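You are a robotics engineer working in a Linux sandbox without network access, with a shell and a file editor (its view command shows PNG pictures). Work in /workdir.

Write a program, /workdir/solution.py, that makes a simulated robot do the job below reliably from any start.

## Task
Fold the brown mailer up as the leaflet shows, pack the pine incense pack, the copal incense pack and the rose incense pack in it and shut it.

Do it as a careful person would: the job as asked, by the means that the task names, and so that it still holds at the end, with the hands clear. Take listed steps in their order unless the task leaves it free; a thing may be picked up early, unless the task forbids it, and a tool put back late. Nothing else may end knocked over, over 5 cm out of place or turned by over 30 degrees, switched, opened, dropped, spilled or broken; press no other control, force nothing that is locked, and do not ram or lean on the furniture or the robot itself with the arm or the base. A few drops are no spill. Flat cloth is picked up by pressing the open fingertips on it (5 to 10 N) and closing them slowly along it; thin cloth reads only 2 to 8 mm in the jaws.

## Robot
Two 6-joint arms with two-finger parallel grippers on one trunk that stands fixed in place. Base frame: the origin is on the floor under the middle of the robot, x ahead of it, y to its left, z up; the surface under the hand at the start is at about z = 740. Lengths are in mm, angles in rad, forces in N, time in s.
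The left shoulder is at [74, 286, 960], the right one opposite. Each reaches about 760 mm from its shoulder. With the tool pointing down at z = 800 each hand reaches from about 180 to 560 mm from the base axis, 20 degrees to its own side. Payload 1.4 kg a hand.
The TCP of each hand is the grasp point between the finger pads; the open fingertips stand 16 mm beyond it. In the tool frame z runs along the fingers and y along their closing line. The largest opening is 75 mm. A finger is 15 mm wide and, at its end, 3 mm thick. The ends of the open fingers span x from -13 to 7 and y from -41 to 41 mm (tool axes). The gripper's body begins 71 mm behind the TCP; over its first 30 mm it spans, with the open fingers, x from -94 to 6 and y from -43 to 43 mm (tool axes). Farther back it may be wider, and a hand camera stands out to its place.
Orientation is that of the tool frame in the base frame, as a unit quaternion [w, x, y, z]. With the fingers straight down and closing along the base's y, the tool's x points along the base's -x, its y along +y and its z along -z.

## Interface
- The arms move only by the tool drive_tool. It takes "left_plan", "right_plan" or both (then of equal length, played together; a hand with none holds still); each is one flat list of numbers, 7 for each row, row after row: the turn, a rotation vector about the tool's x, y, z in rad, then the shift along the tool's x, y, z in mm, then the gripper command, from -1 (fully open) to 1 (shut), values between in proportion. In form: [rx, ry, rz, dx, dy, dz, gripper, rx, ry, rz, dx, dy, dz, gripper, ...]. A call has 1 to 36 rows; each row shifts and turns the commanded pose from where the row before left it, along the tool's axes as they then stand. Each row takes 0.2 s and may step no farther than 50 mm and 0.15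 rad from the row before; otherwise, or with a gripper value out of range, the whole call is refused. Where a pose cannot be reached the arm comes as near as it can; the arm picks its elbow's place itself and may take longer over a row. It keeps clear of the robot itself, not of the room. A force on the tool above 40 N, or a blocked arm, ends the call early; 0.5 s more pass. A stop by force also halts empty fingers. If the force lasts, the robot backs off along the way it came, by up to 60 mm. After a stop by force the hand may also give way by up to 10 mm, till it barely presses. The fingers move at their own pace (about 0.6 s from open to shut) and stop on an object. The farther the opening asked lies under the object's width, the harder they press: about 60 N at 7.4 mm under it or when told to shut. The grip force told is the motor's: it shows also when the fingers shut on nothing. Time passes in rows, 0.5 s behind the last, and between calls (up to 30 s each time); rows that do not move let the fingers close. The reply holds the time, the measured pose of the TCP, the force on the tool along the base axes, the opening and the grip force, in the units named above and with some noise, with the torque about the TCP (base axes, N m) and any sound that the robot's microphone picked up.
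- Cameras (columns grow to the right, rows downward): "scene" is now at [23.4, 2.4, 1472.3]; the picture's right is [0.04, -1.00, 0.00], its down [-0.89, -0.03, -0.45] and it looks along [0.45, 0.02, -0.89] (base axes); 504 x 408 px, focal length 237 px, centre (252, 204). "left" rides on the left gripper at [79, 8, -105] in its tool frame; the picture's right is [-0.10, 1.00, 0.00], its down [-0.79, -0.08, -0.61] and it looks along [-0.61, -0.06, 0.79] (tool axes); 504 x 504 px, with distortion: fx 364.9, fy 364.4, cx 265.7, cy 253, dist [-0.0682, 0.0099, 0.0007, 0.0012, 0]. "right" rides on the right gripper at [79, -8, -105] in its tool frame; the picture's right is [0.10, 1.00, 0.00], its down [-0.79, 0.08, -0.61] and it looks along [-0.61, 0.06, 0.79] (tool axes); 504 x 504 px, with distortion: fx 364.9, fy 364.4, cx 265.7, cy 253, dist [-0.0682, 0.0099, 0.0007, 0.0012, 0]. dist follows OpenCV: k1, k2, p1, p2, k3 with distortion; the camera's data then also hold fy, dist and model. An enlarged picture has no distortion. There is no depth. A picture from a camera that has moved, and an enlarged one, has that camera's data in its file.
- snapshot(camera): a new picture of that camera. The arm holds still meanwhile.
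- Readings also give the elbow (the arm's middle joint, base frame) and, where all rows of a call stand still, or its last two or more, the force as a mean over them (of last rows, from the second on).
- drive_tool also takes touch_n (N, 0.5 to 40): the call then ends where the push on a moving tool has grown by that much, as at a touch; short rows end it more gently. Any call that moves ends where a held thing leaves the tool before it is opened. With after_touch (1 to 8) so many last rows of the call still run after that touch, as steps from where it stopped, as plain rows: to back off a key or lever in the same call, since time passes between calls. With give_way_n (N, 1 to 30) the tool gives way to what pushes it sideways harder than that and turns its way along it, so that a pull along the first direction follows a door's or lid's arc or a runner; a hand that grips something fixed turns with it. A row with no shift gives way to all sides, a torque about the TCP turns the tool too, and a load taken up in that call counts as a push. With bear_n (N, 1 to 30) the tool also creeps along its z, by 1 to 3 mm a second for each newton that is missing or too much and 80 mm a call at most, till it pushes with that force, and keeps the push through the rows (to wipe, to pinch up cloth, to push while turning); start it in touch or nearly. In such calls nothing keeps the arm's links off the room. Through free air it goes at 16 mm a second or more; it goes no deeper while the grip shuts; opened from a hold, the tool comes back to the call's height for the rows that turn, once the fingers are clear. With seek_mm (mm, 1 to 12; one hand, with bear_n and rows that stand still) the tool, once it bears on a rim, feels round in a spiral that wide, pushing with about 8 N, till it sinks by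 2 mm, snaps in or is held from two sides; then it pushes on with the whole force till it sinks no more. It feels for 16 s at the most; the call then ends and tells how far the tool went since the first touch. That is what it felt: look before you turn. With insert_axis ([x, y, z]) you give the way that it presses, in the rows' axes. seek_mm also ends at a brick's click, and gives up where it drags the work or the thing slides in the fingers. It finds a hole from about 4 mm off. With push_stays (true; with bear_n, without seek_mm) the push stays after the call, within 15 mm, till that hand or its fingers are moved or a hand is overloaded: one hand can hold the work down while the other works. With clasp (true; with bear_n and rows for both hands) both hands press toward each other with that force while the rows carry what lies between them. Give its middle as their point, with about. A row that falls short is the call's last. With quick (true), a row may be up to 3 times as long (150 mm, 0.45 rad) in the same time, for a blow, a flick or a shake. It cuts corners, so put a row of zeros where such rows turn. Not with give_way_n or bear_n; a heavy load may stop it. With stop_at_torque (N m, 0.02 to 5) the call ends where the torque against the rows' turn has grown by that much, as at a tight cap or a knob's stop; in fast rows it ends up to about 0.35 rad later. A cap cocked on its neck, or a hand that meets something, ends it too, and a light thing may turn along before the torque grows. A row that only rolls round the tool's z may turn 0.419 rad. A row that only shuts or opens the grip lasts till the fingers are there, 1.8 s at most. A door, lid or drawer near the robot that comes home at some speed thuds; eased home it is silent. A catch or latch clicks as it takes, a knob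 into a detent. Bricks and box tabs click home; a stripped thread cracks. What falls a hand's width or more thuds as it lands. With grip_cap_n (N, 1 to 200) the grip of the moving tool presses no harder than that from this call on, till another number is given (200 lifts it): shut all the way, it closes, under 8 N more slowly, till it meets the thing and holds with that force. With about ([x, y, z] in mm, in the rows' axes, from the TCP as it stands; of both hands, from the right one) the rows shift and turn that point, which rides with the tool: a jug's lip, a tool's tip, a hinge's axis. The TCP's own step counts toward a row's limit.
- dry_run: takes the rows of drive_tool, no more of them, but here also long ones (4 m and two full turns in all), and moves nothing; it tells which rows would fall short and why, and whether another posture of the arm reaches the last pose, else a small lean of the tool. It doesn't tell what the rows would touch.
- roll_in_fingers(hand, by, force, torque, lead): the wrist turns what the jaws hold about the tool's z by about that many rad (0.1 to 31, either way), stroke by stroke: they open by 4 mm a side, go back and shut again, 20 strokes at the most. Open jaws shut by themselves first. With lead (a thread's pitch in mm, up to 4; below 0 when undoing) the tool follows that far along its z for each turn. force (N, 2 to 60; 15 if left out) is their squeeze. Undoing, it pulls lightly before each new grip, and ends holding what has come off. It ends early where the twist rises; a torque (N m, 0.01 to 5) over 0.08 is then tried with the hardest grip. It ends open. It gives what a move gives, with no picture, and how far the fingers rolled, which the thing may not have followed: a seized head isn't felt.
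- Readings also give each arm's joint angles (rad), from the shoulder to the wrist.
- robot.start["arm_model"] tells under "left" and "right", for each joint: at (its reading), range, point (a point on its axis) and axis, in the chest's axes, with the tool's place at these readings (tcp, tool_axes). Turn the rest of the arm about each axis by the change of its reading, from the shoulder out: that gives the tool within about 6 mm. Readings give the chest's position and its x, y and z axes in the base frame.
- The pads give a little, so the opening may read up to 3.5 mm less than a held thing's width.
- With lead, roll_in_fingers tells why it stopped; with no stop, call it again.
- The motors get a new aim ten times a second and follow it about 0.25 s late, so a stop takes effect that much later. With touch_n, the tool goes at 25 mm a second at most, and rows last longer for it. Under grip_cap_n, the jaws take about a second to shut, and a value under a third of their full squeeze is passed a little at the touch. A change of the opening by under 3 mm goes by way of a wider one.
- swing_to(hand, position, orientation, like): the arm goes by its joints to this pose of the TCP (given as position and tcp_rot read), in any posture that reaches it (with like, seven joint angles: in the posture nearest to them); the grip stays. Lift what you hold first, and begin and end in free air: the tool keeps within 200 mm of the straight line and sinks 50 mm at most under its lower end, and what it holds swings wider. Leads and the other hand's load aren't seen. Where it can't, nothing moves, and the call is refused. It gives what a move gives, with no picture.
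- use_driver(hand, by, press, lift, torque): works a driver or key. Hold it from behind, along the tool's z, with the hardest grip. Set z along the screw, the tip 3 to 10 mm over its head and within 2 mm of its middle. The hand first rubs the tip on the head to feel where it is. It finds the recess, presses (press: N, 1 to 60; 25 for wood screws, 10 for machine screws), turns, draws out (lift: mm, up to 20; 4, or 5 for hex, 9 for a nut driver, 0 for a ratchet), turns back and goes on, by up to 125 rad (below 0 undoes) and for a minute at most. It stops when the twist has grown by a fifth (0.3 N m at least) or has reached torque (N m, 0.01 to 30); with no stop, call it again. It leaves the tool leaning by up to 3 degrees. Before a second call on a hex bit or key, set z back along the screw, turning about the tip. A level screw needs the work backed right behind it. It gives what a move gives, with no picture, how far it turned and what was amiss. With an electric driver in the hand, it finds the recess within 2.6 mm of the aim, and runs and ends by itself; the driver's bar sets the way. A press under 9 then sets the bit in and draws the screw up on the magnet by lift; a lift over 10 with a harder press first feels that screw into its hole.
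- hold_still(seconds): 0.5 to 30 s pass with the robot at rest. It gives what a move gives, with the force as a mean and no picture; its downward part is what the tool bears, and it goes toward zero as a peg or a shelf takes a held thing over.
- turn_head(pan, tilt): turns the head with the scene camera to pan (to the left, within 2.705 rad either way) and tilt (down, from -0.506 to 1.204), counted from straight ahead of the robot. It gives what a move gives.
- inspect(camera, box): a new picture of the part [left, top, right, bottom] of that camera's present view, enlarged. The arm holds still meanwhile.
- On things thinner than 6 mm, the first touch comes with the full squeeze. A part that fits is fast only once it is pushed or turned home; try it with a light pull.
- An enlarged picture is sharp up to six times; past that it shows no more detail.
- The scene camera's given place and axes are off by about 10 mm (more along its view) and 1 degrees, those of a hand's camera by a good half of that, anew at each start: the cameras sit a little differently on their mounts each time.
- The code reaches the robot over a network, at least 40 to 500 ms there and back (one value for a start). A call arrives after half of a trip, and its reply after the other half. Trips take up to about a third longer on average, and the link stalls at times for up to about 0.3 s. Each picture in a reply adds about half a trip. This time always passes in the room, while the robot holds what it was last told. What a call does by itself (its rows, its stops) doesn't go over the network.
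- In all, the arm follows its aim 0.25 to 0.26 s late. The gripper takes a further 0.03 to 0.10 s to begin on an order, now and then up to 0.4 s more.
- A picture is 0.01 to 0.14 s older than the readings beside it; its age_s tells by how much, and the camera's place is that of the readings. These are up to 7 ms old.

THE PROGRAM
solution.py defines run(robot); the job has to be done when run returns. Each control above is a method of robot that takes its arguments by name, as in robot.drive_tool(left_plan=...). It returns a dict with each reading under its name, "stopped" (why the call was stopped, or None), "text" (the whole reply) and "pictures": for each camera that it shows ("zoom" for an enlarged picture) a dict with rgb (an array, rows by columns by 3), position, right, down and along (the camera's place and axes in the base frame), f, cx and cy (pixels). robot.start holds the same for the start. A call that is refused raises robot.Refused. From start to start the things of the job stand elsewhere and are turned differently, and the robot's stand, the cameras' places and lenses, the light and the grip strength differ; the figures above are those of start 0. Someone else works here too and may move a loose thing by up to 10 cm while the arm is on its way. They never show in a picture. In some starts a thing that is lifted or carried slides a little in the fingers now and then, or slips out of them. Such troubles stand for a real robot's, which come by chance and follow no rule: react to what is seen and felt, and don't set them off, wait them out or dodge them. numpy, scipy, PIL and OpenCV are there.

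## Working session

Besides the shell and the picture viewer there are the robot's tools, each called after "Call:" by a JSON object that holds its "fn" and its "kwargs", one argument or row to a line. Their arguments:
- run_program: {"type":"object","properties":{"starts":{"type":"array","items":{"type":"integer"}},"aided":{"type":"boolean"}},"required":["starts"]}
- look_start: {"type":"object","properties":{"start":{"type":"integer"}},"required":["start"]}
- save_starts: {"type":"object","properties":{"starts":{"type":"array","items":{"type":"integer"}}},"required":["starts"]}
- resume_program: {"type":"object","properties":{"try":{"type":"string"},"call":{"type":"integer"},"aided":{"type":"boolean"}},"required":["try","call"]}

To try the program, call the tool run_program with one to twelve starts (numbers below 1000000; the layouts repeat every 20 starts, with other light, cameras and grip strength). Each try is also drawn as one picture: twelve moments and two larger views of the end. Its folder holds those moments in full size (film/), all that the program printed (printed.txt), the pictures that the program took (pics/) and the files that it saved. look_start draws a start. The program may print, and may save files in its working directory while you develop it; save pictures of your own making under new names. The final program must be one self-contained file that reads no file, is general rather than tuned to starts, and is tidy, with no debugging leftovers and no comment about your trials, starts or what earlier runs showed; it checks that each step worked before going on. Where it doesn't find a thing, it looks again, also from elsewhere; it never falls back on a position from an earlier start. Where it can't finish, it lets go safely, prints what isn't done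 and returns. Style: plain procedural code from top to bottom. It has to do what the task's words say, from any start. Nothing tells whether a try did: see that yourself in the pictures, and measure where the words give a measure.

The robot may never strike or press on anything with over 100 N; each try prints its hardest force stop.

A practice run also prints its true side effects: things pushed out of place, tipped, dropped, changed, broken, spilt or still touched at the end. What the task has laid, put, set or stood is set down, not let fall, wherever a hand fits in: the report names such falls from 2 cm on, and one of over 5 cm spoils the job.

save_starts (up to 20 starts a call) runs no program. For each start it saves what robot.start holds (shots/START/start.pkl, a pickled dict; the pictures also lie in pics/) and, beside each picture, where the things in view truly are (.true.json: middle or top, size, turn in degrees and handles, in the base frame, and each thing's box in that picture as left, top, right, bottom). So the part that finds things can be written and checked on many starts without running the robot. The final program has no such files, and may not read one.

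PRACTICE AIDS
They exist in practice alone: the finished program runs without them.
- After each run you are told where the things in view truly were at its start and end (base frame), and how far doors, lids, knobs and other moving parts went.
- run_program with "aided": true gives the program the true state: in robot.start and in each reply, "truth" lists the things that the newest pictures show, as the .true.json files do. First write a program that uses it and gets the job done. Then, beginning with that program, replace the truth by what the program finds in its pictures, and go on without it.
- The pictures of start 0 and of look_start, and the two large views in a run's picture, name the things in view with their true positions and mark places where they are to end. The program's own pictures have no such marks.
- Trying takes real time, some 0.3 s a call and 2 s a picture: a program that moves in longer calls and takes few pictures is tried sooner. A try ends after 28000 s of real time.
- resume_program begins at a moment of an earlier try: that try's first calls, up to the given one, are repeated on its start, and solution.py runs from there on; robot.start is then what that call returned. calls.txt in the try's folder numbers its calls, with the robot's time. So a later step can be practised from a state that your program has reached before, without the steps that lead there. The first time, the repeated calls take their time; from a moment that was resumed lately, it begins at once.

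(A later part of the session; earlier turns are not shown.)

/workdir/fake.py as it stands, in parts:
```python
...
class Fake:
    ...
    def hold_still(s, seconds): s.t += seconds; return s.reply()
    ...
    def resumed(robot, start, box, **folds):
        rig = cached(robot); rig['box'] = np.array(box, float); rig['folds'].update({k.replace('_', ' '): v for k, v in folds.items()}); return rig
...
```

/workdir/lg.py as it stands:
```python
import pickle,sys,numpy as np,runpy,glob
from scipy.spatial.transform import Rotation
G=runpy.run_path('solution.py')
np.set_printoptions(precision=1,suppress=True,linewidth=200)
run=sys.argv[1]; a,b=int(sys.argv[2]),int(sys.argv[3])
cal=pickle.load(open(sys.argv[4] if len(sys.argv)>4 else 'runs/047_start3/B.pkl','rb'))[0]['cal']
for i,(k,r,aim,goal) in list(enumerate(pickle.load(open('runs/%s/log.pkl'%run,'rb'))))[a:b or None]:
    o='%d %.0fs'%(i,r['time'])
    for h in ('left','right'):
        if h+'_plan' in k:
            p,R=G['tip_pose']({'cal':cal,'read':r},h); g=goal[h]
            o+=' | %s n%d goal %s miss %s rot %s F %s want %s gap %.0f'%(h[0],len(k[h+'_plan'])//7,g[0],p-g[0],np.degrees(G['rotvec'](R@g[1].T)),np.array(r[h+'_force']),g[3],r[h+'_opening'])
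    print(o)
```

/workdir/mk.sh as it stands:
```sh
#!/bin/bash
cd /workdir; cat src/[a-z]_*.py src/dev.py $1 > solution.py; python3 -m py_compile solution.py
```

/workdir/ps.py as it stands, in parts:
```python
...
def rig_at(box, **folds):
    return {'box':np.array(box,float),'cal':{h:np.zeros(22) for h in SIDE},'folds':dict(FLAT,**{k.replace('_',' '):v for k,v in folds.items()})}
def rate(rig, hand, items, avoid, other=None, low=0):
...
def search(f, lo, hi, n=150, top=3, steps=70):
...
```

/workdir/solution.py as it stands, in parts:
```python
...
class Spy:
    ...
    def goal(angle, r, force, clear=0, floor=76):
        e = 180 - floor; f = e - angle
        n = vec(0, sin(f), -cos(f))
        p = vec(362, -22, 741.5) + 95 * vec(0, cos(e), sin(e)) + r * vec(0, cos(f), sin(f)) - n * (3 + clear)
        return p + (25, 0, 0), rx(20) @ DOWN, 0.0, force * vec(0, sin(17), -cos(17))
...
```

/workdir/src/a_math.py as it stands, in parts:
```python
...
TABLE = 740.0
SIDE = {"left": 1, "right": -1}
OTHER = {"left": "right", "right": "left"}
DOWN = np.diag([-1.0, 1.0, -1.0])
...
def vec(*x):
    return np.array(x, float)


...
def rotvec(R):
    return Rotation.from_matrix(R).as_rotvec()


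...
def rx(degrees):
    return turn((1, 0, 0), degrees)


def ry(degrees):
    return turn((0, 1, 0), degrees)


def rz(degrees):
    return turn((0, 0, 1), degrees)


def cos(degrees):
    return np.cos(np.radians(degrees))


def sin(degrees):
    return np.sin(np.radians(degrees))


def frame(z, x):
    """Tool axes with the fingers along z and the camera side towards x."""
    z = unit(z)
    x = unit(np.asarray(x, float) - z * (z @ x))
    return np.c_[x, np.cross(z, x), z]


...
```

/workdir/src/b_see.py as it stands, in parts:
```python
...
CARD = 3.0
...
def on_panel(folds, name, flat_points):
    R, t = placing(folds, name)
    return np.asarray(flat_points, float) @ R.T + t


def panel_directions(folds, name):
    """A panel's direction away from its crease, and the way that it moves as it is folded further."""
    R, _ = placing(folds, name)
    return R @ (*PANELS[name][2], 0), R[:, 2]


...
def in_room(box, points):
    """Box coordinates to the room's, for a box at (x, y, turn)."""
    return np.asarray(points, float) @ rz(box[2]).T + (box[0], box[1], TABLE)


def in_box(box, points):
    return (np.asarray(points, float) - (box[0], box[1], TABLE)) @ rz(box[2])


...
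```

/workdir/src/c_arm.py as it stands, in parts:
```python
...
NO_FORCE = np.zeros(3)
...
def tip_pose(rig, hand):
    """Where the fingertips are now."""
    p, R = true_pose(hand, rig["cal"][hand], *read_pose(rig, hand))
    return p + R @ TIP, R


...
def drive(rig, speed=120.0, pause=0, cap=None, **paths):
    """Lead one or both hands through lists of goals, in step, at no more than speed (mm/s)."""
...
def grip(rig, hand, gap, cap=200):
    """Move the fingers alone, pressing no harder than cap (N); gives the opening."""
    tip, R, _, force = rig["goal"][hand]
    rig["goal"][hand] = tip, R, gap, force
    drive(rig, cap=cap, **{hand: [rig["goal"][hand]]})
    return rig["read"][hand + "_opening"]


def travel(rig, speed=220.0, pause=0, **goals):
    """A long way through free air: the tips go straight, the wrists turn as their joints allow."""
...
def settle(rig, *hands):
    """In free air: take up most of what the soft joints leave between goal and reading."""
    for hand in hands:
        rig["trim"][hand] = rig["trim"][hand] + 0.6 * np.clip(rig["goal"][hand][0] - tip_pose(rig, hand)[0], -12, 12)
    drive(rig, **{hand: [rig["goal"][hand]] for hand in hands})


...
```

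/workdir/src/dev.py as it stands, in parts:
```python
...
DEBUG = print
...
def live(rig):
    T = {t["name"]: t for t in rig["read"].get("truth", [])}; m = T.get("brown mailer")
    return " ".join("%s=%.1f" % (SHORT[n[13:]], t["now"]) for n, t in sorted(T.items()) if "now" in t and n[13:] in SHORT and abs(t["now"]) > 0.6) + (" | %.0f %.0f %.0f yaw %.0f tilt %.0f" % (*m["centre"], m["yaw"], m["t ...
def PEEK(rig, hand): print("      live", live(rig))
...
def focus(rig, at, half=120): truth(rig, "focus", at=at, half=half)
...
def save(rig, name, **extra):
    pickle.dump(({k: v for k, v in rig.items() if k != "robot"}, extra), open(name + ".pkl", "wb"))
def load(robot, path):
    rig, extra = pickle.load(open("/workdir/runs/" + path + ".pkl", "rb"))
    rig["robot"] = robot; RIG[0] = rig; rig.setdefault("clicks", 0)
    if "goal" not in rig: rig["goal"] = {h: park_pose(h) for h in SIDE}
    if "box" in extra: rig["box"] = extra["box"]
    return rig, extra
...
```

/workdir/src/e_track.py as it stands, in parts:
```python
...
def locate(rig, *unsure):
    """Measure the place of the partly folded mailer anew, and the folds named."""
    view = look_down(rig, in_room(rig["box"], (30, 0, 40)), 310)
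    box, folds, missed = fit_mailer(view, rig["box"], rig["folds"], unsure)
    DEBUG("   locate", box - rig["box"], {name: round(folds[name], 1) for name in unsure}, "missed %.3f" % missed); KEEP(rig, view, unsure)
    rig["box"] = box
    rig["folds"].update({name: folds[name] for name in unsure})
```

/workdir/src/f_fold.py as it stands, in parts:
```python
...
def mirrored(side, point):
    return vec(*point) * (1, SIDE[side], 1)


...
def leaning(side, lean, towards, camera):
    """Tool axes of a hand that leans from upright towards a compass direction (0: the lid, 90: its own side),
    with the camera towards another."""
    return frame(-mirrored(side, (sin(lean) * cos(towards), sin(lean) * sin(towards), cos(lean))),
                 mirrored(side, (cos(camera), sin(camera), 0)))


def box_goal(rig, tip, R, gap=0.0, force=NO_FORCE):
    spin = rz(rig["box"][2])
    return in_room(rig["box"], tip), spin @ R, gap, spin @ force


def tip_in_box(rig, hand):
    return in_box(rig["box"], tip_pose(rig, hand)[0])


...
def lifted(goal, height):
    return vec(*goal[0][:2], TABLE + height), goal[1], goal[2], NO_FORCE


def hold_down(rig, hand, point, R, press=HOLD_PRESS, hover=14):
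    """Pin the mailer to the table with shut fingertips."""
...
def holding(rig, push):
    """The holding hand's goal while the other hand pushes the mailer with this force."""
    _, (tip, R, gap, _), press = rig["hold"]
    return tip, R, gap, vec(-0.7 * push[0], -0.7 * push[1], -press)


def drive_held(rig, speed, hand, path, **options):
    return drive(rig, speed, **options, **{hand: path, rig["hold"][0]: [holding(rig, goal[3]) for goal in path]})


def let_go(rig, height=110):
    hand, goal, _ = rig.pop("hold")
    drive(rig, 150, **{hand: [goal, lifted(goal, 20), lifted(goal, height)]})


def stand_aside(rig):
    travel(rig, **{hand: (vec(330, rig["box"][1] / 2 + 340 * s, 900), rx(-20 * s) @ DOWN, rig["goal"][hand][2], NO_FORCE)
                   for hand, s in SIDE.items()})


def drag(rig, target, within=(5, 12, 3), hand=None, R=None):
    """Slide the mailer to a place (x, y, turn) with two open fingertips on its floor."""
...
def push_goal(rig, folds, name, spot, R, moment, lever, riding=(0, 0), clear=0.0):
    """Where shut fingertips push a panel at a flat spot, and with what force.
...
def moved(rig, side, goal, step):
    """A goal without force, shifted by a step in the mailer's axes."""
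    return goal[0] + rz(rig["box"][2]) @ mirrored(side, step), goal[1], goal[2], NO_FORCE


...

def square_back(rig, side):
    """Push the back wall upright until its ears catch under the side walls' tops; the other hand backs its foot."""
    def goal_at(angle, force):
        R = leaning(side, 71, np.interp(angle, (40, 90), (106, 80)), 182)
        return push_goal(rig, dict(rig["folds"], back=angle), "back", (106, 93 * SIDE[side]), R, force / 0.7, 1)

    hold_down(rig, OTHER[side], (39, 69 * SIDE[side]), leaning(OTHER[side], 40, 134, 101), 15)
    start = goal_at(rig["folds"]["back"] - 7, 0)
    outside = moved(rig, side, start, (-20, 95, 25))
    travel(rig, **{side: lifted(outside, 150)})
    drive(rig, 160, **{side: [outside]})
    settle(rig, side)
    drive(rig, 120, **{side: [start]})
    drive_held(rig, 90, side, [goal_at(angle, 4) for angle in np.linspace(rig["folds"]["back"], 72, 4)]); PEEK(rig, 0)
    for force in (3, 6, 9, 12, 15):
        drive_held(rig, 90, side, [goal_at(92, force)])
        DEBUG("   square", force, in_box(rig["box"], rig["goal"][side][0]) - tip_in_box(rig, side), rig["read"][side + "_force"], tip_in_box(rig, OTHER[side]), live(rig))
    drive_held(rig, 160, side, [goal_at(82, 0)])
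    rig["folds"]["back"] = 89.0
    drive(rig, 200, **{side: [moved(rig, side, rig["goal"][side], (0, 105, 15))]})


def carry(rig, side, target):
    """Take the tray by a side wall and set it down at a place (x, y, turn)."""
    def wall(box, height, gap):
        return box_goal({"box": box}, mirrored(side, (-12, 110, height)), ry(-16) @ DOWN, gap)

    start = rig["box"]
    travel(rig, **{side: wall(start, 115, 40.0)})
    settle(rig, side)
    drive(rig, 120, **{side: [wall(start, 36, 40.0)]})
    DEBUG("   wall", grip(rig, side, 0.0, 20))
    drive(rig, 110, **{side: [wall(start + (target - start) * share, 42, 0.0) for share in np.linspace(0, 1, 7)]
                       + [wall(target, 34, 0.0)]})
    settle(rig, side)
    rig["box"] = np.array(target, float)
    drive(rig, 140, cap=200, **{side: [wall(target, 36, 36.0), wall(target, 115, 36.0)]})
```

```bash
cd /workdir
python3 - <<'E'
s=open('src/f_fold.py').read()
a=s.index('def square_back'); b=s.index('def carry')
new='''def square_front(rig, side):
    """Grip the front wall and turn it upright against the table, until its ears snap under the side walls' tops."""
    def goal_at(angle, depth, gap, press=0, back=0):
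        folds = dict(rig["folds"], front=angle)
        R = frame(-panel_directions(folds, "front")[0], mirrored(side, (0, 1, 0)))
        return box_goal(rig, on_panel(folds, "front", (-118.5 + depth, 28 * SIDE[side], CARD / 2)), R, gap, vec(-back, 0, -press))

    rest = rig["folds"]["front"]
    travel(rig, **{side: lifted(goal_at(rest, -16, 36.0), 110)})
    drive(rig, 140, **{side: [goal_at(rest, -16, 36.0)]})
    settle(rig, side)
    drive(rig, 90, **{side: [goal_at(rest, 16, 36.0), goal_at(rest, 50, 13.0)]})
    DEBUG("   front", grip(rig, side, 0.0))
    drive(rig, 70, **{side: [goal_at(rest, 50, 0.0, 8), goal_at(76, 50, 0.0, 20, 1)]})
    for angle, press, back in ((88, 27, 4), (96, 30, 6), (102, 32, 7)):
        drive(rig, 60, pause=1, **{side: [goal_at(angle, 50, 0.0, press, back)]})
        lean = np.degrees(np.arcsin((tip_pose(rig, side)[1][:, 2] @ rz(rig["box"][2]))[0]))
        DEBUG("   square", angle, "lean %.1f" % lean, tip_in_box(rig, side), rig["read"][side + "_force"], rig["read"][side + "_opening"], live(rig))
    rig["folds"]["front"] = 90.0
    drive(rig, 120, **{side: [goal_at(90, 50, 0.0, 8), goal_at(90, 48, 20.0), goal_at(90, -10, 30.0), goal_at(80, -45, 30.0)]})


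def square_back(rig, side):
    """Push the back wall upright until its ears catch under the side walls' tops; the other hand backs its foot."""
    def goal_at(angle, force):
        R = leaning(side, 71, np.interp(angle, (40, 90), (106, 80)), 182)
        return push_goal(rig, dict(rig["folds"], back=angle), "back", (106, 93 * SIDE[side]), R, force / 0.7, 1)

    hold_down(rig, OTHER[side], (39, 69 * SIDE[side]), leaning(OTHER[side], 40, 134, 101), 15)
    start = goal_at(rig["folds"]["back"] - 7, 0)
    outside = moved(rig, side, start, (-20, 95, 25))
    travel(rig, **{side: lifted(outside, 150)})
    drive(rig, 160, **{side: [outside]})
    settle(rig, side)
    drive(rig, 120, **{side: [start]})
    drive_held(rig, 90, side, [goal_at(angle, 4) for angle in np.linspace(rig["folds"]["back"], 72, 4)]); PEEK(rig, 0)
    for force in (3, 6, 9, 12):
        drive_held(rig, 90, side, [goal_at(92, force)])
        DEBUG("   square", force, in_box(rig["box"], rig["goal"][side][0]) - tip_in_box(rig, side), rig["read"][side + "_force"], tip_in_box(rig, OTHER[side]), live(rig))
    drive_held(rig, 160, side, [goal_at(82, 0)])
    rig["folds"]["back"] = 89.0
    drive(rig, 200, **{side: [moved(rig, side, rig["goal"][side], (0, 105, 15))]})


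'''
open('src/f_fold.py','w').write(s[:a]+new+s[b:])
E
cat > e.py <<'E'
T={s+"_"+n:90 for s in SIDE for n in ("outer","top","inner","front_ear","back_ear")}
def main(robot):
    rig = resumed(robot, 3, (376, -4.6, -1.2), front=49, back=76, left_wing=-8, **T)
    def check(tag, *unsure):
        stand_aside(rig); locate(rig, *unsure); print(tag, "%.0fs" % rig["read"]["time"], end=" "); rig["read"] = robot.hold_still(seconds=0.5); PEEK(rig, 0)
        save(rig, tag)
    focus(rig, (0, 0, 40), 130)
    square_front(rig, "right")
    check("f", "back")
    focus(rig, (0, 0, 40), 130)
    square_back(rig, "left")
    let_go(rig)
    check("sq", "back", "lid")
E
./mk.sh e.py && python3 fake.py 376 -4 -1
```

```text
  ?? square_front:1146 main:1315 | rplate 4 j5 @3/4
  ?? grip:597 square_front:1147 main:1315 | rplate 4 j5 @0/1; rpanel -1 finger45/front @0/1
  ?? square_front:1148 main:1315 | rplate 4 j5 @0/7; rpanel -1 finger45/front @0/7
  ?? square_front:1154 main:1315 | rpanel -1 finger45/front @3/11
f 20s   ?? hold_down:878 square_back:1163 main:1318 | rpanel -2 rail/front @0/5
  ?? travel:609 square_back:1166 main:1318 | rpanel -2 rail/front @0/9
  ?? square_back:1167 main:1318 | rpanel -2 rail/front @0/3
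  ?? square_back:1168 main:1318 | rpanel -2 rail/front @0/1
  ?? square_back:1169 main:1318 | lpanel -2 rail/left wing @4/5; rpanel -2 rail/front @0/5
  ?? square_back:1170 main:1318 | lpanel -2 rail/left wing @4/5; rpanel -2 rail/front @0/5
  ?? square_back:1172 main:1318 | rpanel -2 rail/front @1/2
  ?? square_back:1172 main:1318 | rpanel -2 rail/front @0/1
  ?? square_back:1172 main:1318 | rpanel -2 rail/front @0/1
  ?? square_back:1172 main:1318 | rpanel -2 rail/front @0/1
  ?? square_back:1174 main:1318 | lpanel -2 rail/left wing @1/2; rpanel -2 rail/front @0/2
  ?? square_back:1176 main:1318 | lreach 2 J4 @2/3; rpanel -2 rail/front @0/3
  ?? let_go:893 main:1319 | lreach 2 J4 @0/6; rpanel -2 rail/front @0/6
  ?? travel:609 stand_aside:897 check:1312 | lreach 6 J4 @0/14
sq 48s fake ok, 48 s, 28 calls
```

```bash
cd /workdir && cat > t.py <<'E'
from ps import *
T={s+"_"+n:90 for s in SIDE for n in ("outer","top","inner","front_ear","back_ear")}
rig=rig_at((376,-5,0),front=50,back=50,**T)
def G(side,angle,v,tilt,cam,press,depth=50):
    folds=dict(rig["folds"],front=angle); d=panel_directions(folds,"front")[0]
    R=frame(-d*cos(tilt)+mirrored(side,(0,-sin(tilt),0)),mirrored(side,(0,cam,0)))
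    return box_goal(rig,on_panel(folds,"front",(-118.5+depth,v*SIDE[side],1.5)),R,3.0,vec(0,0,-press))
for cam in (1,-1):
  for v in (40,0,-40):
    for tilt in (-15,0,15,25):
        f=rig['folds']
        o=rate(rig,'right',[(G('right',47,v,tilt,cam,8),f),(G('right',76,v,tilt,cam,20),f),(G('right',102,v,tilt,cam,32),f),(G('right',90,v,tilt,cam,20),dict(f,back=91))],['lid','tuck','left top','right top'])
        print(cam,v,tilt,{k:round(x) for k,x in o.items() if k in('plate','reach','avoid')})
E
python3 t.py
```

```text
1 40 -15 {'plate': -9, 'reach': 29, 'avoid': 8}
1 40 0 {'plate': -21, 'reach': 62, 'avoid': 2}
1 40 15 {'plate': -18, 'reach': 59, 'avoid': -2}
1 40 25 {'plate': -22, 'reach': 42, 'avoid': -4}
1 0 -15 {'plate': -9, 'reach': 9, 'avoid': -1}
1 0 0 {'plate': -22, 'reach': 52, 'avoid': 6}
1 0 15 {'plate': -21, 'reach': 78, 'avoid': 2}
1 0 25 {'plate': -24, 'reach': 59, 'avoid': 0}
1 -40 -15 {'plate': -9, 'reach': -22, 'avoid': -1}
1 -40 0 {'plate': -22, 'reach': 38, 'avoid': 8}
1 -40 15 {'plate': -23, 'reach': 81, 'avoid': 5}
1 -40 25 {'plate': -26, 'reach': 77, 'avoid': 4}
-1 40 -15 {'plate': -16, 'reach': -80, 'avoid': 0}
-1 40 0 {'plate': -21, 'reach': -44, 'avoid': -6}
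-1 40 15 {'plate': -18, 'reach': -16, 'avoid': -10}
-1 40 25 {'plate': -6, 'reach': -7, 'avoid': -1}
-1 0 -15 {'plate': -19, 'reach': -89, 'avoid': 3}
-1 0 0 {'plate': -23, 'reach': -53, 'avoid': -2}
-1 0 15 {'plate': -17, 'reach': -26, 'avoid': -6}
-1 0 25 {'plate': -6, 'reach': -19, 'avoid': -7}
-1 -40 -15 {'plate': -21, 'reach': -96, 'avoid': 7}
-1 -40 0 {'plate': -25, 'reach': -61, 'avoid': 1}
-1 -40 15 {'plate': -16, 'reach': -36, 'avoid': -2}
-1 -40 25 {'plate': -5, 'reach': -30, 'avoid': -3}
```

```bash
cd /workdir && cat > t.py <<'E'
from ps import *
T={s+"_"+n:90 for s in SIDE for n in ("outer","top","inner","front_ear","back_ear")}
rig=rig_at((376,-5,0),front=90,back=50,**T); f=rig['folds']
def pusher(angle):
    R = leaning('left', 71, np.interp(angle, (40, 90), (106, 80)), 182)
    return push_goal(rig, dict(f, back=angle), "back", (106, 93), R, 10, 1)
def F(x):
    g=box_goal(rig,(x[0],x[1],6),leaning('right',*x[2:]),0.,vec(5,0,-24))
    o=rate(rig,'right',[(g,dict(f,back=91))],['lid','tuck','left top','right top','front','back','left wing','right wing'],pusher(90)); o['table']=o['pack']=99; o['v']=x[1]-40
    return o
search(F,(-15,40,0,60,40),(35,85,45,200,200))
print('F vertical')
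for cam in (70,90,110):
  for v in (-30,0,30):
    for lean in (0,12):
        R=rx(lean)@frame((0,0,-1),(0,-1,0))
        o=rate(rig,'right',[(box_goal(rig,(-78,v,4),R,70.,vec(0,0,-20)),f),(box_goal(rig,(-47,v,4),R,3.,vec(0,0,-30)),f)],['lid','tuck','left top','right top'])
        if cam==90: print(v,lean,{k:round(x) for k,x in o.items() if k in('plate','reach','avoid')})
E
python3 t.py
```

```text
2 [ 10.  77.  15. 180.  89.] {'plate': 99, 'reach': 81, 'table': 99, 'avoid': 2, 'arms': 39, 'pack': 99, 'v': 37}
7 [ 31.  51.  45. 180. 181.] {'plate': 26, 'reach': 99, 'table': 99, 'avoid': 7, 'arms': 33, 'pack': 99, 'v': 11}
-1 [-13.  73.  29. 149. 158.] {'plate': 29, 'reach': 99, 'table': 99, 'avoid': -1, 'arms': 43, 'pack': 99, 'v': 33}
F vertical
-30 0 {'plate': 53, 'reach': 95, 'avoid': 41}
-30 12 {'plate': 45, 'reach': 99, 'avoid': 27}
0 0 {'plate': 53, 'reach': 87, 'avoid': 22}
0 12 {'plate': 45, 'reach': 99, 'avoid': 21}
30 0 {'plate': 53, 'reach': 78, 'avoid': 9}
30 12 {'plate': 46, 'reach': 99, 'avoid': 29}
```

```bash
cd /workdir && cat > t.py <<'E'
from ps import *
T={s+"_"+n:90 for s in SIDE for n in ("outer","top","inner","front_ear","back_ear")}
rig=rig_at((376,-5,0),front=90,back=50,**T); f=rig['folds']
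def pusher(angle):
    R = leaning('left', 71, np.interp(angle, (40, 90), (106, 80)), 182)
    return push_goal(rig, dict(f, back=angle), "back", (106, 93), R, 10, 1)
A=['lid','tuck','left wing','right wing']
for cam in (1,-1):
  for v in (20,50):
    for lean in (0,10,20):
        R=rx(lean)@frame((0,0,-1),(0,-cam,0))
        o=rate(rig,'right',[(box_goal(rig,(-47,v,4),R,3.,vec(0,0,-30)),dict(f,back=91))],A+['left top'],pusher(90))
        print('F',cam,v,lean,{k:round(x) for k,x in o.items() if k in('plate','reach','avoid','arms')})
for t in (10,18,26):
    o=rate(rig,'right',[(box_goal(rig,(-12,110,36),ry(-t)@DOWN,9.,vec(0,0,-20)),dict(f,back=91))],A+['front','back'],pusher(90))
    print('wall',t,{k:round(x) for k,x in o.items() if k in('plate','reach','avoid','arms')})
E
python3 t.py
```

```text
F 1 20 0 {'plate': 95, 'reach': 81, 'avoid': 12, 'arms': 64}
F 1 20 10 {'plate': 85, 'reach': 99, 'avoid': 4, 'arms': 73}
F 1 20 20 {'plate': 75, 'reach': 99, 'avoid': 3, 'arms': 83}
F 1 50 0 {'plate': 92, 'reach': 71, 'avoid': 1, 'arms': 51}
F 1 50 10 {'plate': 86, 'reach': 99, 'avoid': 9, 'arms': 70}
F 1 50 20 {'plate': 75, 'reach': 99, 'avoid': 5, 'arms': 77}
F -1 20 0 {'plate': 77, 'reach': -34, 'avoid': -1, 'arms': 99}
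F -1 20 10 {'plate': 68, 'reach': -28, 'avoid': -3, 'arms': 99}
F -1 20 20 {'plate': 58, 'reach': -24, 'avoid': -5, 'arms': 99}
F -1 50 0 {'plate': 77, 'reach': -40, 'avoid': 2, 'arms': 74}
F -1 50 10 {'plate': 68, 'reach': -35, 'avoid': 0, 'arms': 90}
F -1 50 20 {'plate': 57, 'reach': -31, 'avoid': -2, 'arms': 99}
wall 10 {'plate': 60, 'reach': 54, 'avoid': -5, 'arms': 28}
wall 18 {'plate': 38, 'reach': 72, 'avoid': -5, 'arms': 37}
wall 26 {'plate': 18, 'reach': 88, 'avoid': 9, 'arms': 44}
```

```bash
cd /workdir && python3 - <<'E'
s=open('src/f_fold.py').read()
a=s.index('def square_front'); b=s.index('def carry')
new='''def square_front(rig, side):
    """Shut the jaws on the leaning front wall, so that its ears snap under the side walls' tops; they keep hold of it."""
    def goal_at(inner, gap, press=0, lean=0):
        R = ry(lean) @ frame((0, 0, -1), mirrored(side, (0, 1, 0)))
        return box_goal(rig, (inner - gap / 2, -25 * SIDE[side], CARD + 2), R, gap, vec(0, 0, -press))

    over = goal_at(-36, 72.0)
    travel(rig, **{side: lifted(over, 100)})
    settle(rig, side)
    drive(rig, 110, **{side: [over, goal_at(-36, 72.0, 8)]})
    drive(rig, 35, cap=200, **{side: [goal_at(-42, 40.0, 12), goal_at(-45, 22.0, 20)]})
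    for lean, press in ((0, 28), (6, 31), (11, 33)):
        drive(rig, 45, pause=2, **{side: [goal_at(-47.5, 0.0, press, lean)]})
        tilt = np.degrees(np.arcsin((tip_pose(rig, side)[1][:, 2] @ rz(rig["box"][2]))[0]))
        DEBUG("   square", lean, "tilt %.1f" % tilt, tip_in_box(rig, side), rig["read"][side + "_force"], rig["read"][side + "_opening"], live(rig))
        if tilt < 4 and rig["read"][side + "_opening"] < 6:
            break
    rig["folds"]["front"] = 90.0
    rig["hold"] = side, goal_at(-47.5, 0.0), 20
    drive(rig, 100, **{side: [holding(rig, NO_FORCE)]})


def square_back(rig, side):
    """Push the back wall upright until its ears catch under the side walls' tops."""
    def goal_at(angle, force):
        R = leaning(side, 71, np.interp(angle, (40, 90), (106, 84)), 182)
        return push_goal(rig, dict(rig["folds"], back=angle), "back", (106, 93 * SIDE[side]), R, force / 0.7, 1)

    start = goal_at(rig["folds"]["back"] - 7, 0)
    outside = moved(rig, side, start, (-20, 95, 25))
    travel(rig, **{side: lifted(outside, 150)})
    drive(rig, 160, **{side: [outside]})
    settle(rig, side)
    drive(rig, 120, **{side: [start]})
    drive_held(rig, 90, side, [goal_at(angle, 4) for angle in np.linspace(rig["folds"]["back"], 72, 4)]); PEEK(rig, 0)
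    for force in (3, 6, 9, 12):
        drive_held(rig, 90, side, [goal_at(92, force)])
        DEBUG("   square", force, in_box(rig["box"], rig["goal"][side][0]) - tip_in_box(rig, side), rig["read"][side + "_force"], tip_in_box(rig, OTHER[side]), live(rig))
    drive_held(rig, 160, side, [goal_at(82, 0)])
    rig["folds"]["back"] = 89.0
    drive(rig, 200, **{side: [moved(rig, side, rig["goal"][side], (8, 95, 25))]})


'''
s=s[:a]+new+s[b:]
s=s.replace('''    hand, goal, _ = rig.pop("hold")
    drive(rig, 150, **{hand: [goal, lifted(goal, 20), lifted(goal, height)]})''','''    hand, goal, _ = rig.pop("hold")
    free = goal[0], goal[1], gap, NO_FORCE
    drive(rig, 150, **{hand: [goal, free, lifted(free, max(20, goal[0][2] - TABLE)), lifted(free, height)]})''').replace("def let_go(rig, height=110):","def let_go(rig, height=110, gap=0.0):")
open('src/f_fold.py','w').write(s)
E
cat > e.py <<'E'
T={s+"_"+n:90 for s in SIDE for n in ("outer","top","inner","front_ear","back_ear")}
def main(robot):
    rig = resumed(robot, 3, (376, -4.6, -1.2), front=49, back=76, left_wing=-8, **T)
    def check(tag, *unsure):
        stand_aside(rig); locate(rig, *unsure); print(tag, "%.0fs" % rig["read"]["time"], end=" "); rig["read"] = robot.hold_still(seconds=0.5); PEEK(rig, 0)
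        save(rig, tag)
    focus(rig, (0, 0, 40), 130)
    square_front(rig, "right")
    square_back(rig, "left")
    let_go(rig, gap=26.0)
    check("sq", "back", "lid")
E
./mk.sh e.py && python3 fake.py 376 -4 -1 | cut -c1-130
```

```text
  ?? square_front:1146 main:1315 | rpanel -1 finger45/front @5/9
  ?? square_front:1155 main:1315 | rpanel -2 finger66/front @0/2
  ?? travel:609 square_back:1166 main:1316 | rpanel -2 finger66/front @0/12
  ?? square_back:1167 main:1316 | rpanel -2 finger66/front @0/3
  ?? square_back:1168 main:1316 | rpanel -2 finger66/front @0/1
  ?? square_back:1169 main:1316 | lpanel -1 finger73/left wing @4/5; rpanel -2 finger66/front @0/5
  ?? square_back:1170 main:1316 | lpanel -1 finger66/left wing @0/5; rpanel -2 finger66/front @0/5
  ?? square_back:1172 main:1316 | lpanel 2 finger45/left wing @1/2; rpanel -2 finger66/front @1/2
  ?? square_back:1172 main:1316 | lpanel 2 finger45/left wing @0/1; rpanel -2 finger66/front @0/1
  ?? square_back:1172 main:1316 | lpanel 2 finger45/left wing @0/1; rpanel -2 finger66/front @0/1
  ?? square_back:1172 main:1316 | lpanel 2 finger45/left wing @0/1; rpanel -2 finger66/front @0/1
  ?? square_back:1174 main:1316 | lpanel -3 rail/left wing @0/2; rpanel -2 finger66/front @0/2
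  ?? square_back:1176 main:1316 | rpanel -2 finger66/front @0/3
  ?? let_go:894 main:1317 | rpanel -2 finger66/front @0/8
  ?? travel:609 stand_aside:898 check:1312 | rpanel -4 rail/tuck @4/12
sq 32s fake ok, 32 s, 19 calls
```

```bash
cd /workdir && python3 - <<'E'
s=open('src/f_fold.py').read()
s=s.replace('''def stand_aside(rig):
''','''def stand_aside(rig):
    """Both hands go out of the head camera's way, turning only once they are past the lid."""
    near = {hand: 170 - s * in_box(rig["box"], rig["goal"][hand][0])[1] for hand, s in SIDE.items()}
    if max(near.values()) > 40 and rig["folds"]["back"] > 70:
        drive(rig, 220, **{hand: [moved(rig, hand, rig["goal"][hand], (0, max(way, 0), 0))] for hand, way in near.items()})
''')
open('src/f_fold.py','w').write(s)
E
./mk.sh e.py && python3 fake.py 376 -4 -1 | cut -c1-130 | tail -3
```

```text
  ?? square_back:1180 main:1320 | rpanel -2 finger66/front @0/3
  ?? let_go:894 main:1321 | rpanel -2 finger66/front @0/8
sq 34s fake ok, 34 s, 20 calls
```

Call:
{"fn": "resume_program", "kwargs": {
  "try": "052_start3",
  "call": 176,
  "aided": true
}}

```text
start 3: the program ran to its end; ended at 332 s after 26 calls; force stops 0; side effects: none; picture: runs/055_start3/film.png
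truly, at the start (base frame, mm): brown mailer middle [362.0, -10.0, 741.0], turned -93.0 degrees; pine incense pack middle [450.0, 313.0, 748.0], turned -72.0 degrees; brown mailer inside top [366.0, -10.0, 743.0], turned -93.0 degrees; copal incense pack middle [530.0, -226.0, 748.0], turned -79.0 degrees; rose incense pack middle [392.0, -311.0, 748.0], turned -89.0 degrees; brown mailer right inner wall middle [352.0, -236.0, 741.0], turned to -0.0 degrees (shut 90.0, open 0.0); brown mailer right wall top middle [353.0, -198.0, 741.0], turned to -0.0 degrees (shut 90.0, open 0.0); brown mailer right outer wall middle [355.0, -159.0, 741.0], turned to -0.0 degrees (shut 90.0, open 0.0); brown mailer right back ear middle [437.0, -145.0, 741.0], turned to 0.0 degrees (shut 90.0, open 0.0); brown mailer right front ear middle [275.0, -137.0, 741.0], turned to -0.0 degrees (shut 90.0, open 0.0); brown mailer right lid wing middle [519.0, -145.0, 741.0], turned to 0.0 degrees (shut 90.0, open 0.0); mould wall middle [377.0, -455.0, 763.0], turned -90.0 degrees; blue t-shirt middle [489.0, 640.0, 742.0], its own corners (two of the hem, then the upper outer ends) [[229.0, 822.0, 742.0], [229.0, 458.0, 743.0], [616.0, 365.0, 743.0], [616.0, 915.0, 743.0]], the middle of its top edge [713.0, 640.0, 742.0], 100% lying open; mould wall middle [346.0, -455.0, 763.0], turned -90.0 degrees; mould wall middle [408.0, -455.0, 763.0], turned -90.0 degrees; mould wall middle [315.0, -455.0, 763.0], turned -90.0 degrees
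truly, at the end (base frame, mm): brown mailer middle [381.0, -4.0, 741.0], turned -98.0 degrees; pine incense pack middle [450.0, 313.0, 748.0], turned -72.0 degrees; brown mailer inside top [385.0, -5.0, 743.0], turned -98.0 degrees; copal incense pack middle [530.0, -226.0, 748.0], turned -79.0 degrees; rose incense pack middle [392.0, -311.0, 748.0], turned -89.0 degrees; mould wall middle [315.0, -455.0, 763.0], turned -90.0 degrees; mould wall middle [346.0, -455.0, 763.0], turned -90.0 degrees; mould wall middle [377.0, -455.0, 763.0], turned -90.0 degrees; mould wall middle [408.0, -455.0, 763.0], turned -90.0 degrees; rammer middle [446.0, -455.0, 771.0], turned -90.0 degrees; parts rack middle [420.0, -455.0, 749.0], turned -90.0 degrees; brown mailer right lid wing middle [440.0, -141.0, 853.0], turned to -0.0 degrees (shut 90.0, open 0.0); rammer middle [486.0, -455.0, 771.0], turned -90.0 degrees; brown mailer right wall top middle [367.0, -113.0, 813.0], turned to 76.4 degrees (shut 90.0, open 0.0); brown mailer left wall top middle [396.0, 105.0, 813.0], turned to 80.7 degrees (shut 90.0, open 0.0); brown mailer right outer wall middle [366.0, -117.0, 777.0], turned to 89.7 degrees (shut 90.0, open 0.0)
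truly, parts that move: brown mailer right inner wall turns from 90 (shut) to 0 (open) degrees: -0 at the start, -0 to 102.9 on the way, 102.9 at the end; brown mailer right wall top turns from 90 (shut) to 0 (open) degrees: -0 at the start, -0 to 77.8 on the way, 76.4 at the end; brown mailer right outer wall turns from 90 (shut) to 0 (open) degrees: -0 at the start, -0 to 89.7 on the way, 89.7 at the end; brown mailer right back ear turns from 90 (shut) to 0 (open) degrees: 0 at the start, 0 to 0 on the way, 0 at the end; brown mailer right front ear turns from 90 (shut) to 0 (open) degrees: -0 at the start, -0 to 89.4 on the way, 89.3 at the end; brown mailer right lid wing turns from 90 (shut) to 0 (open) degrees: 0 at the start, 0 to 0 on the way, -0 at the end; brown mailer left lid wing turns from 90 (shut) to 0 (open) degrees: -8.2 at the start, -8.2 to -8.1 on the way, -8.1 at the end; brown mailer left wall top turns from 90 (shut) to 0 (open) degrees: 85 at the start, 80.3 to 85.7 on the way, 80.7 at the end
focus | Lw=-8.2 Lt=85.0 Rt=77.8 | 366 -5 741 yaw -92 tilt 0
   square 0 tilt 5.3 [-32.3  44.2   0.4] [-6.9, -4.5, 21.7] 6.8 B=76.0 F=77.3 Lbe=89.2 Lfe=89.2 Li=98.3 Lo=89.4 Lt=81.1 Rfe=89.3 Ri=101.5 Ro=89.6 Rt=77.8 | 386 13 742 yaw -91 tilt 0
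   square 6 tilt 5.0 [-14.6  50.6  -0.2] [-8.3, -4.2, 23.0] 6.2 B=76.0 F=78.1 Lbe=89.2 Lfe=89.2 Li=98.3 Lo=89.4 Lt=81.1 Rfe=89.3 Ri=101.5 Ro=89.6 Rt=77.8 | 404 20 742 yaw -91 tilt 0
   square 11 tilt -0.8 [-11.6  50.9  -2. ] [-1.8, 0.9, 27.0] 2.2 B=76.0 F=88.9 Lbe=89.3 Lfe=89.4 Li=98.6 Lo=89.6 Lt=80.8 Rfe=89.4 Ri=102.5 Ro=89.7 Rt=76.7 | 406 21 741 yaw -91 tilt 0
      live B=75.9 F=82.3 Lbe=90.6 Lfe=91.0 Li=99.2 Lw=-8.1 Lo=90.5 Lt=80.3 Rfe=89.3 Ri=102.9 | 399 -3 741 yaw -97 tilt 0
   square 3 [-18.1 -20.1   7.4] [0.4, 4.7, 3.0] [-16.   35.5   1.2] B=75.9 F=82.3 Lbe=90.4 Lfe=90.7 Li=99.2 Lw=-8.1 Lo=90.4 Lt=80.6 Rfe=89.3 Ri=102.9 | 399 -3 741 yaw -97 tilt 0
   square 6 [-16.2 -19.7   7.4] [6.5, 6.3, 1.4] [-15.4  35.7   1.2] B=75.9 F=82.3 Lbe=90.4 Lfe=90.7 Li=99.2 Lw=-8.1 Lo=90.4 Lt=80.6 Rfe=89.3 Ri=102.9 | 399 -3 741 yaw -97 tilt 0
   square 9 [-12.2 -20.1   8.8] [8.2, 8.9, 2.7] [-13.9  34.8   1.6] B=75.9 F=82.3 Lbe=90.4 Lfe=90.6 Li=99.2 Lw=-8.1 Lo=90.4 Lt=80.7 Rfe=89.3 Ri=102.9 Ro=89.6 | 399 -3 741 yaw -97 tilt 0
   square 12 [ -7.1 -20.3  10.5] [3.8, 6.8, 1.7] [-12.2  33.7   1.9] B=75.9 F=82.3 Lbe=90.2 Lfe=90.4 Li=99.2 Lw=-8.1 Lo=90.4 Lt=81.0 Rfe=89.3 Ri=102.9 Ro=89.6 | 399 -3 742 yaw -97 tilt 0
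   locate [14.   1.8 -6. ] {'back': np.float64(77.0), 'lid': np.float64(-2.5)} missed 0.000
sq 330s       live Lt=80.7 Ro=89.7 Rt=76.4 | 381 -4 741 yaw -98 tilt 0
```

```bash
cd /workdir && python3 lg.py 055_start3 0 9 | cut -c1-200; python3 - <<'E'
import pickle
for k,r,aim,goal in pickle.load(open('/workdir/runs/055_start3/log.pkl','rb'))[2:9]: print(r['right_ft_torque'], r['right_grasp_force'])
E
grep -n hold_still runs/055_start3/calls.txt | tail -1
```

```text
0 298s | r n12 goal [304.5  21.9 840. ] miss [ 2.6 -1.   2.6] rot [ 0.5  0.2 -0.7] F [-4.2 -5.2 -0.9] want [0. 0. 0.] gap 72
1 299s | r n1 goal [304.5  21.9 840. ] miss [1.4 1.2 2.9] rot [ 0.7  0.3 -0.2] F [-0.4  0.  -0.1] want [0. 0. 0.] gap 72
2 301s | r n7 goal [304.5  21.9 745. ] miss [2.9 7.  0.9] rot [ 1.9 -0.2 -0. ] F [-0.8 -2.1  8. ] want [ 0.  0. -8.] gap 72
3 304s | r n9 goal [320.5  21.6 745. ] miss [ 2.8 11.7 -3.3] rot [ 2.9 -0.4  0.1] F [-4.3 -5.6 18.7] want [  0.   0. -20.] gap 22
4 305s | r n6 goal [329.   21.4 745. ] miss [15.6 18.9 -4.6] rot [ 2.8 -5.3  0.6] F [-6.9 -4.5 21.7] want [  0.   0. -28.] gap 7
5 307s | r n4 goal [329.   21.4 745. ] miss [33.4 24.9 -5.2] rot [  2.7 -11.1   1.1] F [-8.3 -4.2 23. ] want [  0.   0. -31.] gap 6
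6 308s | r n4 goal [329.   21.4 745. ] miss [36.4 25.2 -7. ] rot [  3.5 -10.3   0.9] F [-1.8  0.9 27. ] want [  0.   0. -33.] gap 2
7 309s | r n2 goal [329.   21.4 745. ] miss [35.8 25.6 -3.7] rot [ 5.  -7.7  1.1] F [ 3.6  5.  13.1] want [  0.   0. -20.] gap 2
8 312s | l n9 goal [436.1 182.2 890. ] miss [-1.9  1.8  1.2] rot [ 1.2 -0.2  0. ] F [-6.  -0.6  1.6] want [0. 0. 0.] gap 0
[0.7, -0.48, 0.04] 0.0
[1.46, -0.71, 0.07] 0.9
[1.2, -2.1, 0.07] 27.1
[1.2, -2.39, 0.03] 24.0
[-0.21, -0.59, -0.24] 50.2
[-0.62, -0.16, 0.04] 50.1
[-0.18, -0.22, 0.03] 49.9
202:202 332.0 s hold_still
```

```bash
cd /workdir && python3 - <<'E'
s=open('src/f_fold.py').read()
a=s.index('def square_front'); b=s.index('def square_back')
new='''def square_front(rig, side):
    """Shut the jaws on the leaning front wall, so that its ears snap under the side walls' tops; they keep hold of it."""
    def goal_at(inner, gap, press=0, twist=0):
        R = frame((0, 0, -1), mirrored(side, (0, 1, 0)))
        return box_goal(rig, (inner - gap / 2, 20 * SIDE[side], CARD + 2), R, gap, vec(-twist, 0, -press))

    over = goal_at(-36, 72.0)
    travel(rig, **{side: lifted(over, 100)})
    settle(rig, side)
    drive(rig, 110, **{side: [over, goal_at(-36, 72.0, 8)]})
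    drive(rig, 35, cap=200, **{side: [goal_at(-42, 40.0, 12, 1), goal_at(-45, 22.0, 18, 2)]})
    for twist, press in ((5, 25), (8, 29), (11, 32), (13, 32)):
        drive(rig, 45, pause=2, **{side: [goal_at(-47.5, 0.0, press, twist)]})
        tilt = np.degrees(np.arcsin((tip_pose(rig, side)[1][:, 2] @ rz(rig["box"][2]))[0]))
        DEBUG("   square", twist, "tilt %.1f" % tilt, tip_in_box(rig, side), rig["read"][side + "_force"], rig["read"][side + "_ft_torque"], rig["read"][side + "_opening"], live(rig))
        if tilt < 3 and rig["read"][side + "_opening"] < 5:
            break
    rig["folds"]["front"] = 90.0
    drive(rig, 100, pause=1, **{side: [goal_at(-47.5, 0.0, 14)]})
    tip, R = tip_pose(rig, side)
    spin = np.degrees(rotvec(R @ rig["goal"][side][1].T)[2])
    rig["box"] = vec(*(tip + rz(spin) @ (in_room(rig["box"], (0, 0, 0)) - rig["goal"][side][0]))[:2], rig["box"][2] + spin)
    DEBUG("   box", rig["box"], live(rig))
    rig["hold"] = side, goal_at(-47.5, 0.0), 20


'''
s=s[:a]+new+s[b:]
open('src/f_fold.py','w').write(s)
E
./mk.sh e.py && python3 fake.py 376 -4 -1 | cut -c1-130 | grep -v finger66/front
```

```text
  ?? square_front:1150 main:1323 | rpanel -1 finger45/front @5/8
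  ?? square_front:1158 main:1323 | rpanel -1 finger52/front @0/3
  ?? square_back:1180 main:1324 | lpanel 2 finger45/left wing @1/2; rpanel -1 finger45/front @1/2
  ?? square_back:1180 main:1324 | lpanel 2 finger45/left wing @0/1; rpanel -1 finger45/front @0/1
  ?? square_back:1180 main:1324 | lpanel 2 finger45/left wing @0/1; rpanel -1 finger45/front @0/1
  ?? square_back:1180 main:1324 | lpanel 2 finger45/left wing @0/1; rpanel -1 finger45/front @0/1
  ?? square_back:1182 main:1324 | lpanel -3 rail/left wing @0/2; rpanel -1 finger45/front @0/2
  ?? square_back:1184 main:1324 | rpanel -1 finger45/front @0/3
  ?? let_go:894 main:1325 | rpanel -1 finger45/front @0/8
sq 33s fake ok, 34 s, 20 calls
```

Call:
{"fn": "resume_program", "kwargs": {
  "try": "052_start3",
  "call": 176,
  "aided": true
}}

```text
start 3: the program ran to its end; ended at 329 s after 24 calls; force stops 0; side effects: none; picture: runs/056_start3/film.png
truly, at the start (base frame, mm): brown mailer middle [362.0, -10.0, 741.0], turned -93.0 degrees; pine incense pack middle [450.0, 313.0, 748.0], turned -72.0 degrees; brown mailer inside top [366.0, -10.0, 743.0], turned -93.0 degrees; copal incense pack middle [530.0, -226.0, 748.0], turned -79.0 degrees; rose incense pack middle [392.0, -311.0, 748.0], turned -89.0 degrees; brown mailer right inner wall middle [352.0, -236.0, 741.0], turned to -0.0 degrees (shut 90.0, open 0.0); brown mailer right wall top middle [353.0, -198.0, 741.0], turned to -0.0 degrees (shut 90.0, open 0.0); brown mailer right outer wall middle [355.0, -159.0, 741.0], turned to -0.0 degrees (shut 90.0, open 0.0); brown mailer right back ear middle [437.0, -145.0, 741.0], turned to 0.0 degrees (shut 90.0, open 0.0); brown mailer right front ear middle [275.0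, -137.0, 741.0], turned to -0.0 degrees (shut 90.0, open 0.0); brown mailer right lid wing middle [519.0, -145.0, 741.0], turned to 0.0 degrees (shut 90.0, open 0.0); mould wall middle [377.0, -455.0, 763.0], turned -90.0 degrees; blue t-shirt middle [489.0, 640.0, 742.0], its own corners (two of the hem, then the upper outer ends) [[229.0, 822.0, 742.0], [229.0, 458.0, 743.0], [616.0, 365.0, 743.0], [616.0, 915.0, 743.0]], the middle of its top edge [713.0, 640.0, 742.0], 100% lying open; mould wall middle [346.0, -455.0, 763.0], turned -90.0 degrees; mould wall middle [408.0, -455.0, 763.0], turned -90.0 degrees; mould wall middle [315.0, -455.0, 763.0], turned -90.0 degrees
truly, at the end (base frame, mm): brown mailer middle [361.0, -4.0, 741.0], turned -91.0 degrees; pine incense pack middle [450.0, 313.0, 748.0], turned -72.0 degrees; brown mailer inside top [365.0, -4.0, 743.0], turned -91.0 degrees; copal incense pack middle [530.0, -226.0, 748.0], turned -79.0 degrees; rose incense pack middle [392.0, -311.0, 748.0], turned -89.0 degrees; mould wall middle [315.0, -455.0, 763.0], turned -90.0 degrees; mould wall middle [346.0, -455.0, 763.0], turned -90.0 degrees; mould wall middle [377.0, -455.0, 763.0], turned -90.0 degrees; mould wall middle [408.0, -455.0, 763.0], turned -90.0 degrees; rammer middle [446.0, -455.0, 771.0], turned -90.0 degrees; parts rack middle [420.0, -455.0, 749.0], turned -90.0 degrees; rammer middle [486.0, -455.0, 771.0], turned -90.0 degrees; brown mailer right lid wing middle [434.0, -132.0, 854.0], turned to -0.0 degrees (shut 90.0, open 0.0); brown mailer right wall top middle [360.0, -114.0, 813.0], turned to 77.2 degrees (shut 90.0, open 0.0); brown mailer left lid wing middle [441.0, 123.0, 853.0], turned to -8.3 degrees (shut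 90.0, open 0.0); brown mailer left wall top middle [362.0, 107.0, 813.0], turned to 81.3 degrees (shut 90.0, open 0.0)
truly, parts that move: brown mailer right inner wall turns from 90 (shut) to 0 (open) degrees: -0 at the start, -0 to 102.1 on the way, 102.1 at the end; brown mailer right wall top turns from 90 (shut) to 0 (open) degrees: -0 at the start, -0 to 77.8 on the way, 77.2 at the end; brown mailer right outer wall turns from 90 (shut) to 0 (open) degrees: -0 at the start, -0 to 89.8 on the way, 89.7 at the end; brown mailer right back ear turns from 90 (shut) to 0 (open) degrees: 0 at the start, 0 to 89.4 on the way, 89.4 at the end; brown mailer right front ear turns from 90 (shut) to 0 (open) degrees: -0 at the start, -0 to 89.4 on the way, 89.4 at the end; brown mailer right lid wing turns from 90 (shut) to 0 (open) degrees: 0 at the start, 0 to 0 on the way, -0 at the end; brown mailer left lid wing turns from 90 (shut) to 0 (open) degrees: -8.2 at the start, -15.2 to -8.1 on the way, -8.3 at the end; brown mailer left wall top turns from 90 (shut) to 0 (open) degrees: 85 at the start, 81.3 to 85 on the way, 81.3 at the end
focus | Lw=-8.2 Lt=85.0 Rt=77.8 | 366 -5 741 yaw -92 tilt 0
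   square 5 tilt -0.2 [-54.1 -19.7   1.1] [0.2, 0.7, 21.6] [-0.08, -0.55, -0.07] 2.2 B=75.8 F=88.9 Lfe=89.4 Li=97.8 Lo=89.6 Lt=81.5 Rbe=89.3 Rfe=89.4 Ri=101.9 Ro=89.7 Rt=77.4 | 362 -3 741 yaw -92 tilt 0
   box [371.   -3.1  -1.1] B=75.8 F=89.2 Lfe=89.4 Li=97.8 Lo=89.6 Lt=81.5 Rbe=89.3 Rfe=89.4 Ri=101.9 Ro=89.7 Rt=77.4 | 362 -3 741 yaw -92 tilt 0
      live B=76.3 F=89.4 Lbe=89.3 Lfe=89.4 Li=97.8 Lw=-8.1 Lo=89.6 Lt=81.5 Rfe=89.4 Ri=101.9 Ro=89.7 | 362 -4 742 yaw -92 tilt 0
   square 3 [-12.5  -5.8  -0.1] [5.3, 0.8, -0.1] [-48.1 -20.9   1.5] B=76.6 F=91.1 Lbe=89.3 Lfe=89.4 Li=97.8 Lw=-13.9 Lo=89.7 Lt=81.5 Rfe=89.4 Ri=102.1 Ro=89.8 | 361 -4 743 yaw -92 tilt 2
   square 6 [-11.5  -5.5   0.2] [7.6, 2.8, 0.0] [-47.2 -20.7   1.8] B=76.7 F=91.1 Lbe=89.3 Lfe=89.4 Li=97.9 Lw=-14.3 Lo=89.6 Lt=81.5 Rfe=89.4 Ri=102.1 Ro=89.7 | 361 -4 743 yaw -92 tilt 2
   square 9 [-10.1  -5.6  -0. ] [12.5, 4.1, 1.0] [-47.  -20.7   1.8] B=76.8 F=91.1 Lbe=89.3 Lfe=89.4 Li=97.9 Lw=-14.5 Lo=89.6 Lt=81.5 Rfe=89.4 Ri=102.1 Ro=89.7 | 360 -4 743 yaw -91 tilt 2
   square 12 [-8.3 -5.9  0.6] [8.9, 2.4, 2.3] [-47.1 -20.6   1.7] B=76.9 F=91.1 Lbe=89.3 Lfe=89.4 Li=97.9 Lw=-15.2 Lo=89.6 Lt=81.5 Rfe=89.4 Ri=102.1 Ro=89.7 | 360 -3 743 yaw -91 tilt 2
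   locate [-1.1  0.3  1. ] {'back': np.float64(77.6), 'lid': np.float64(-1.2)} missed 0.000
sq 327s       live Lw=-8.3 Lt=81.3 Rt=77.2 | 361 -4 741 yaw -91 tilt 0
```

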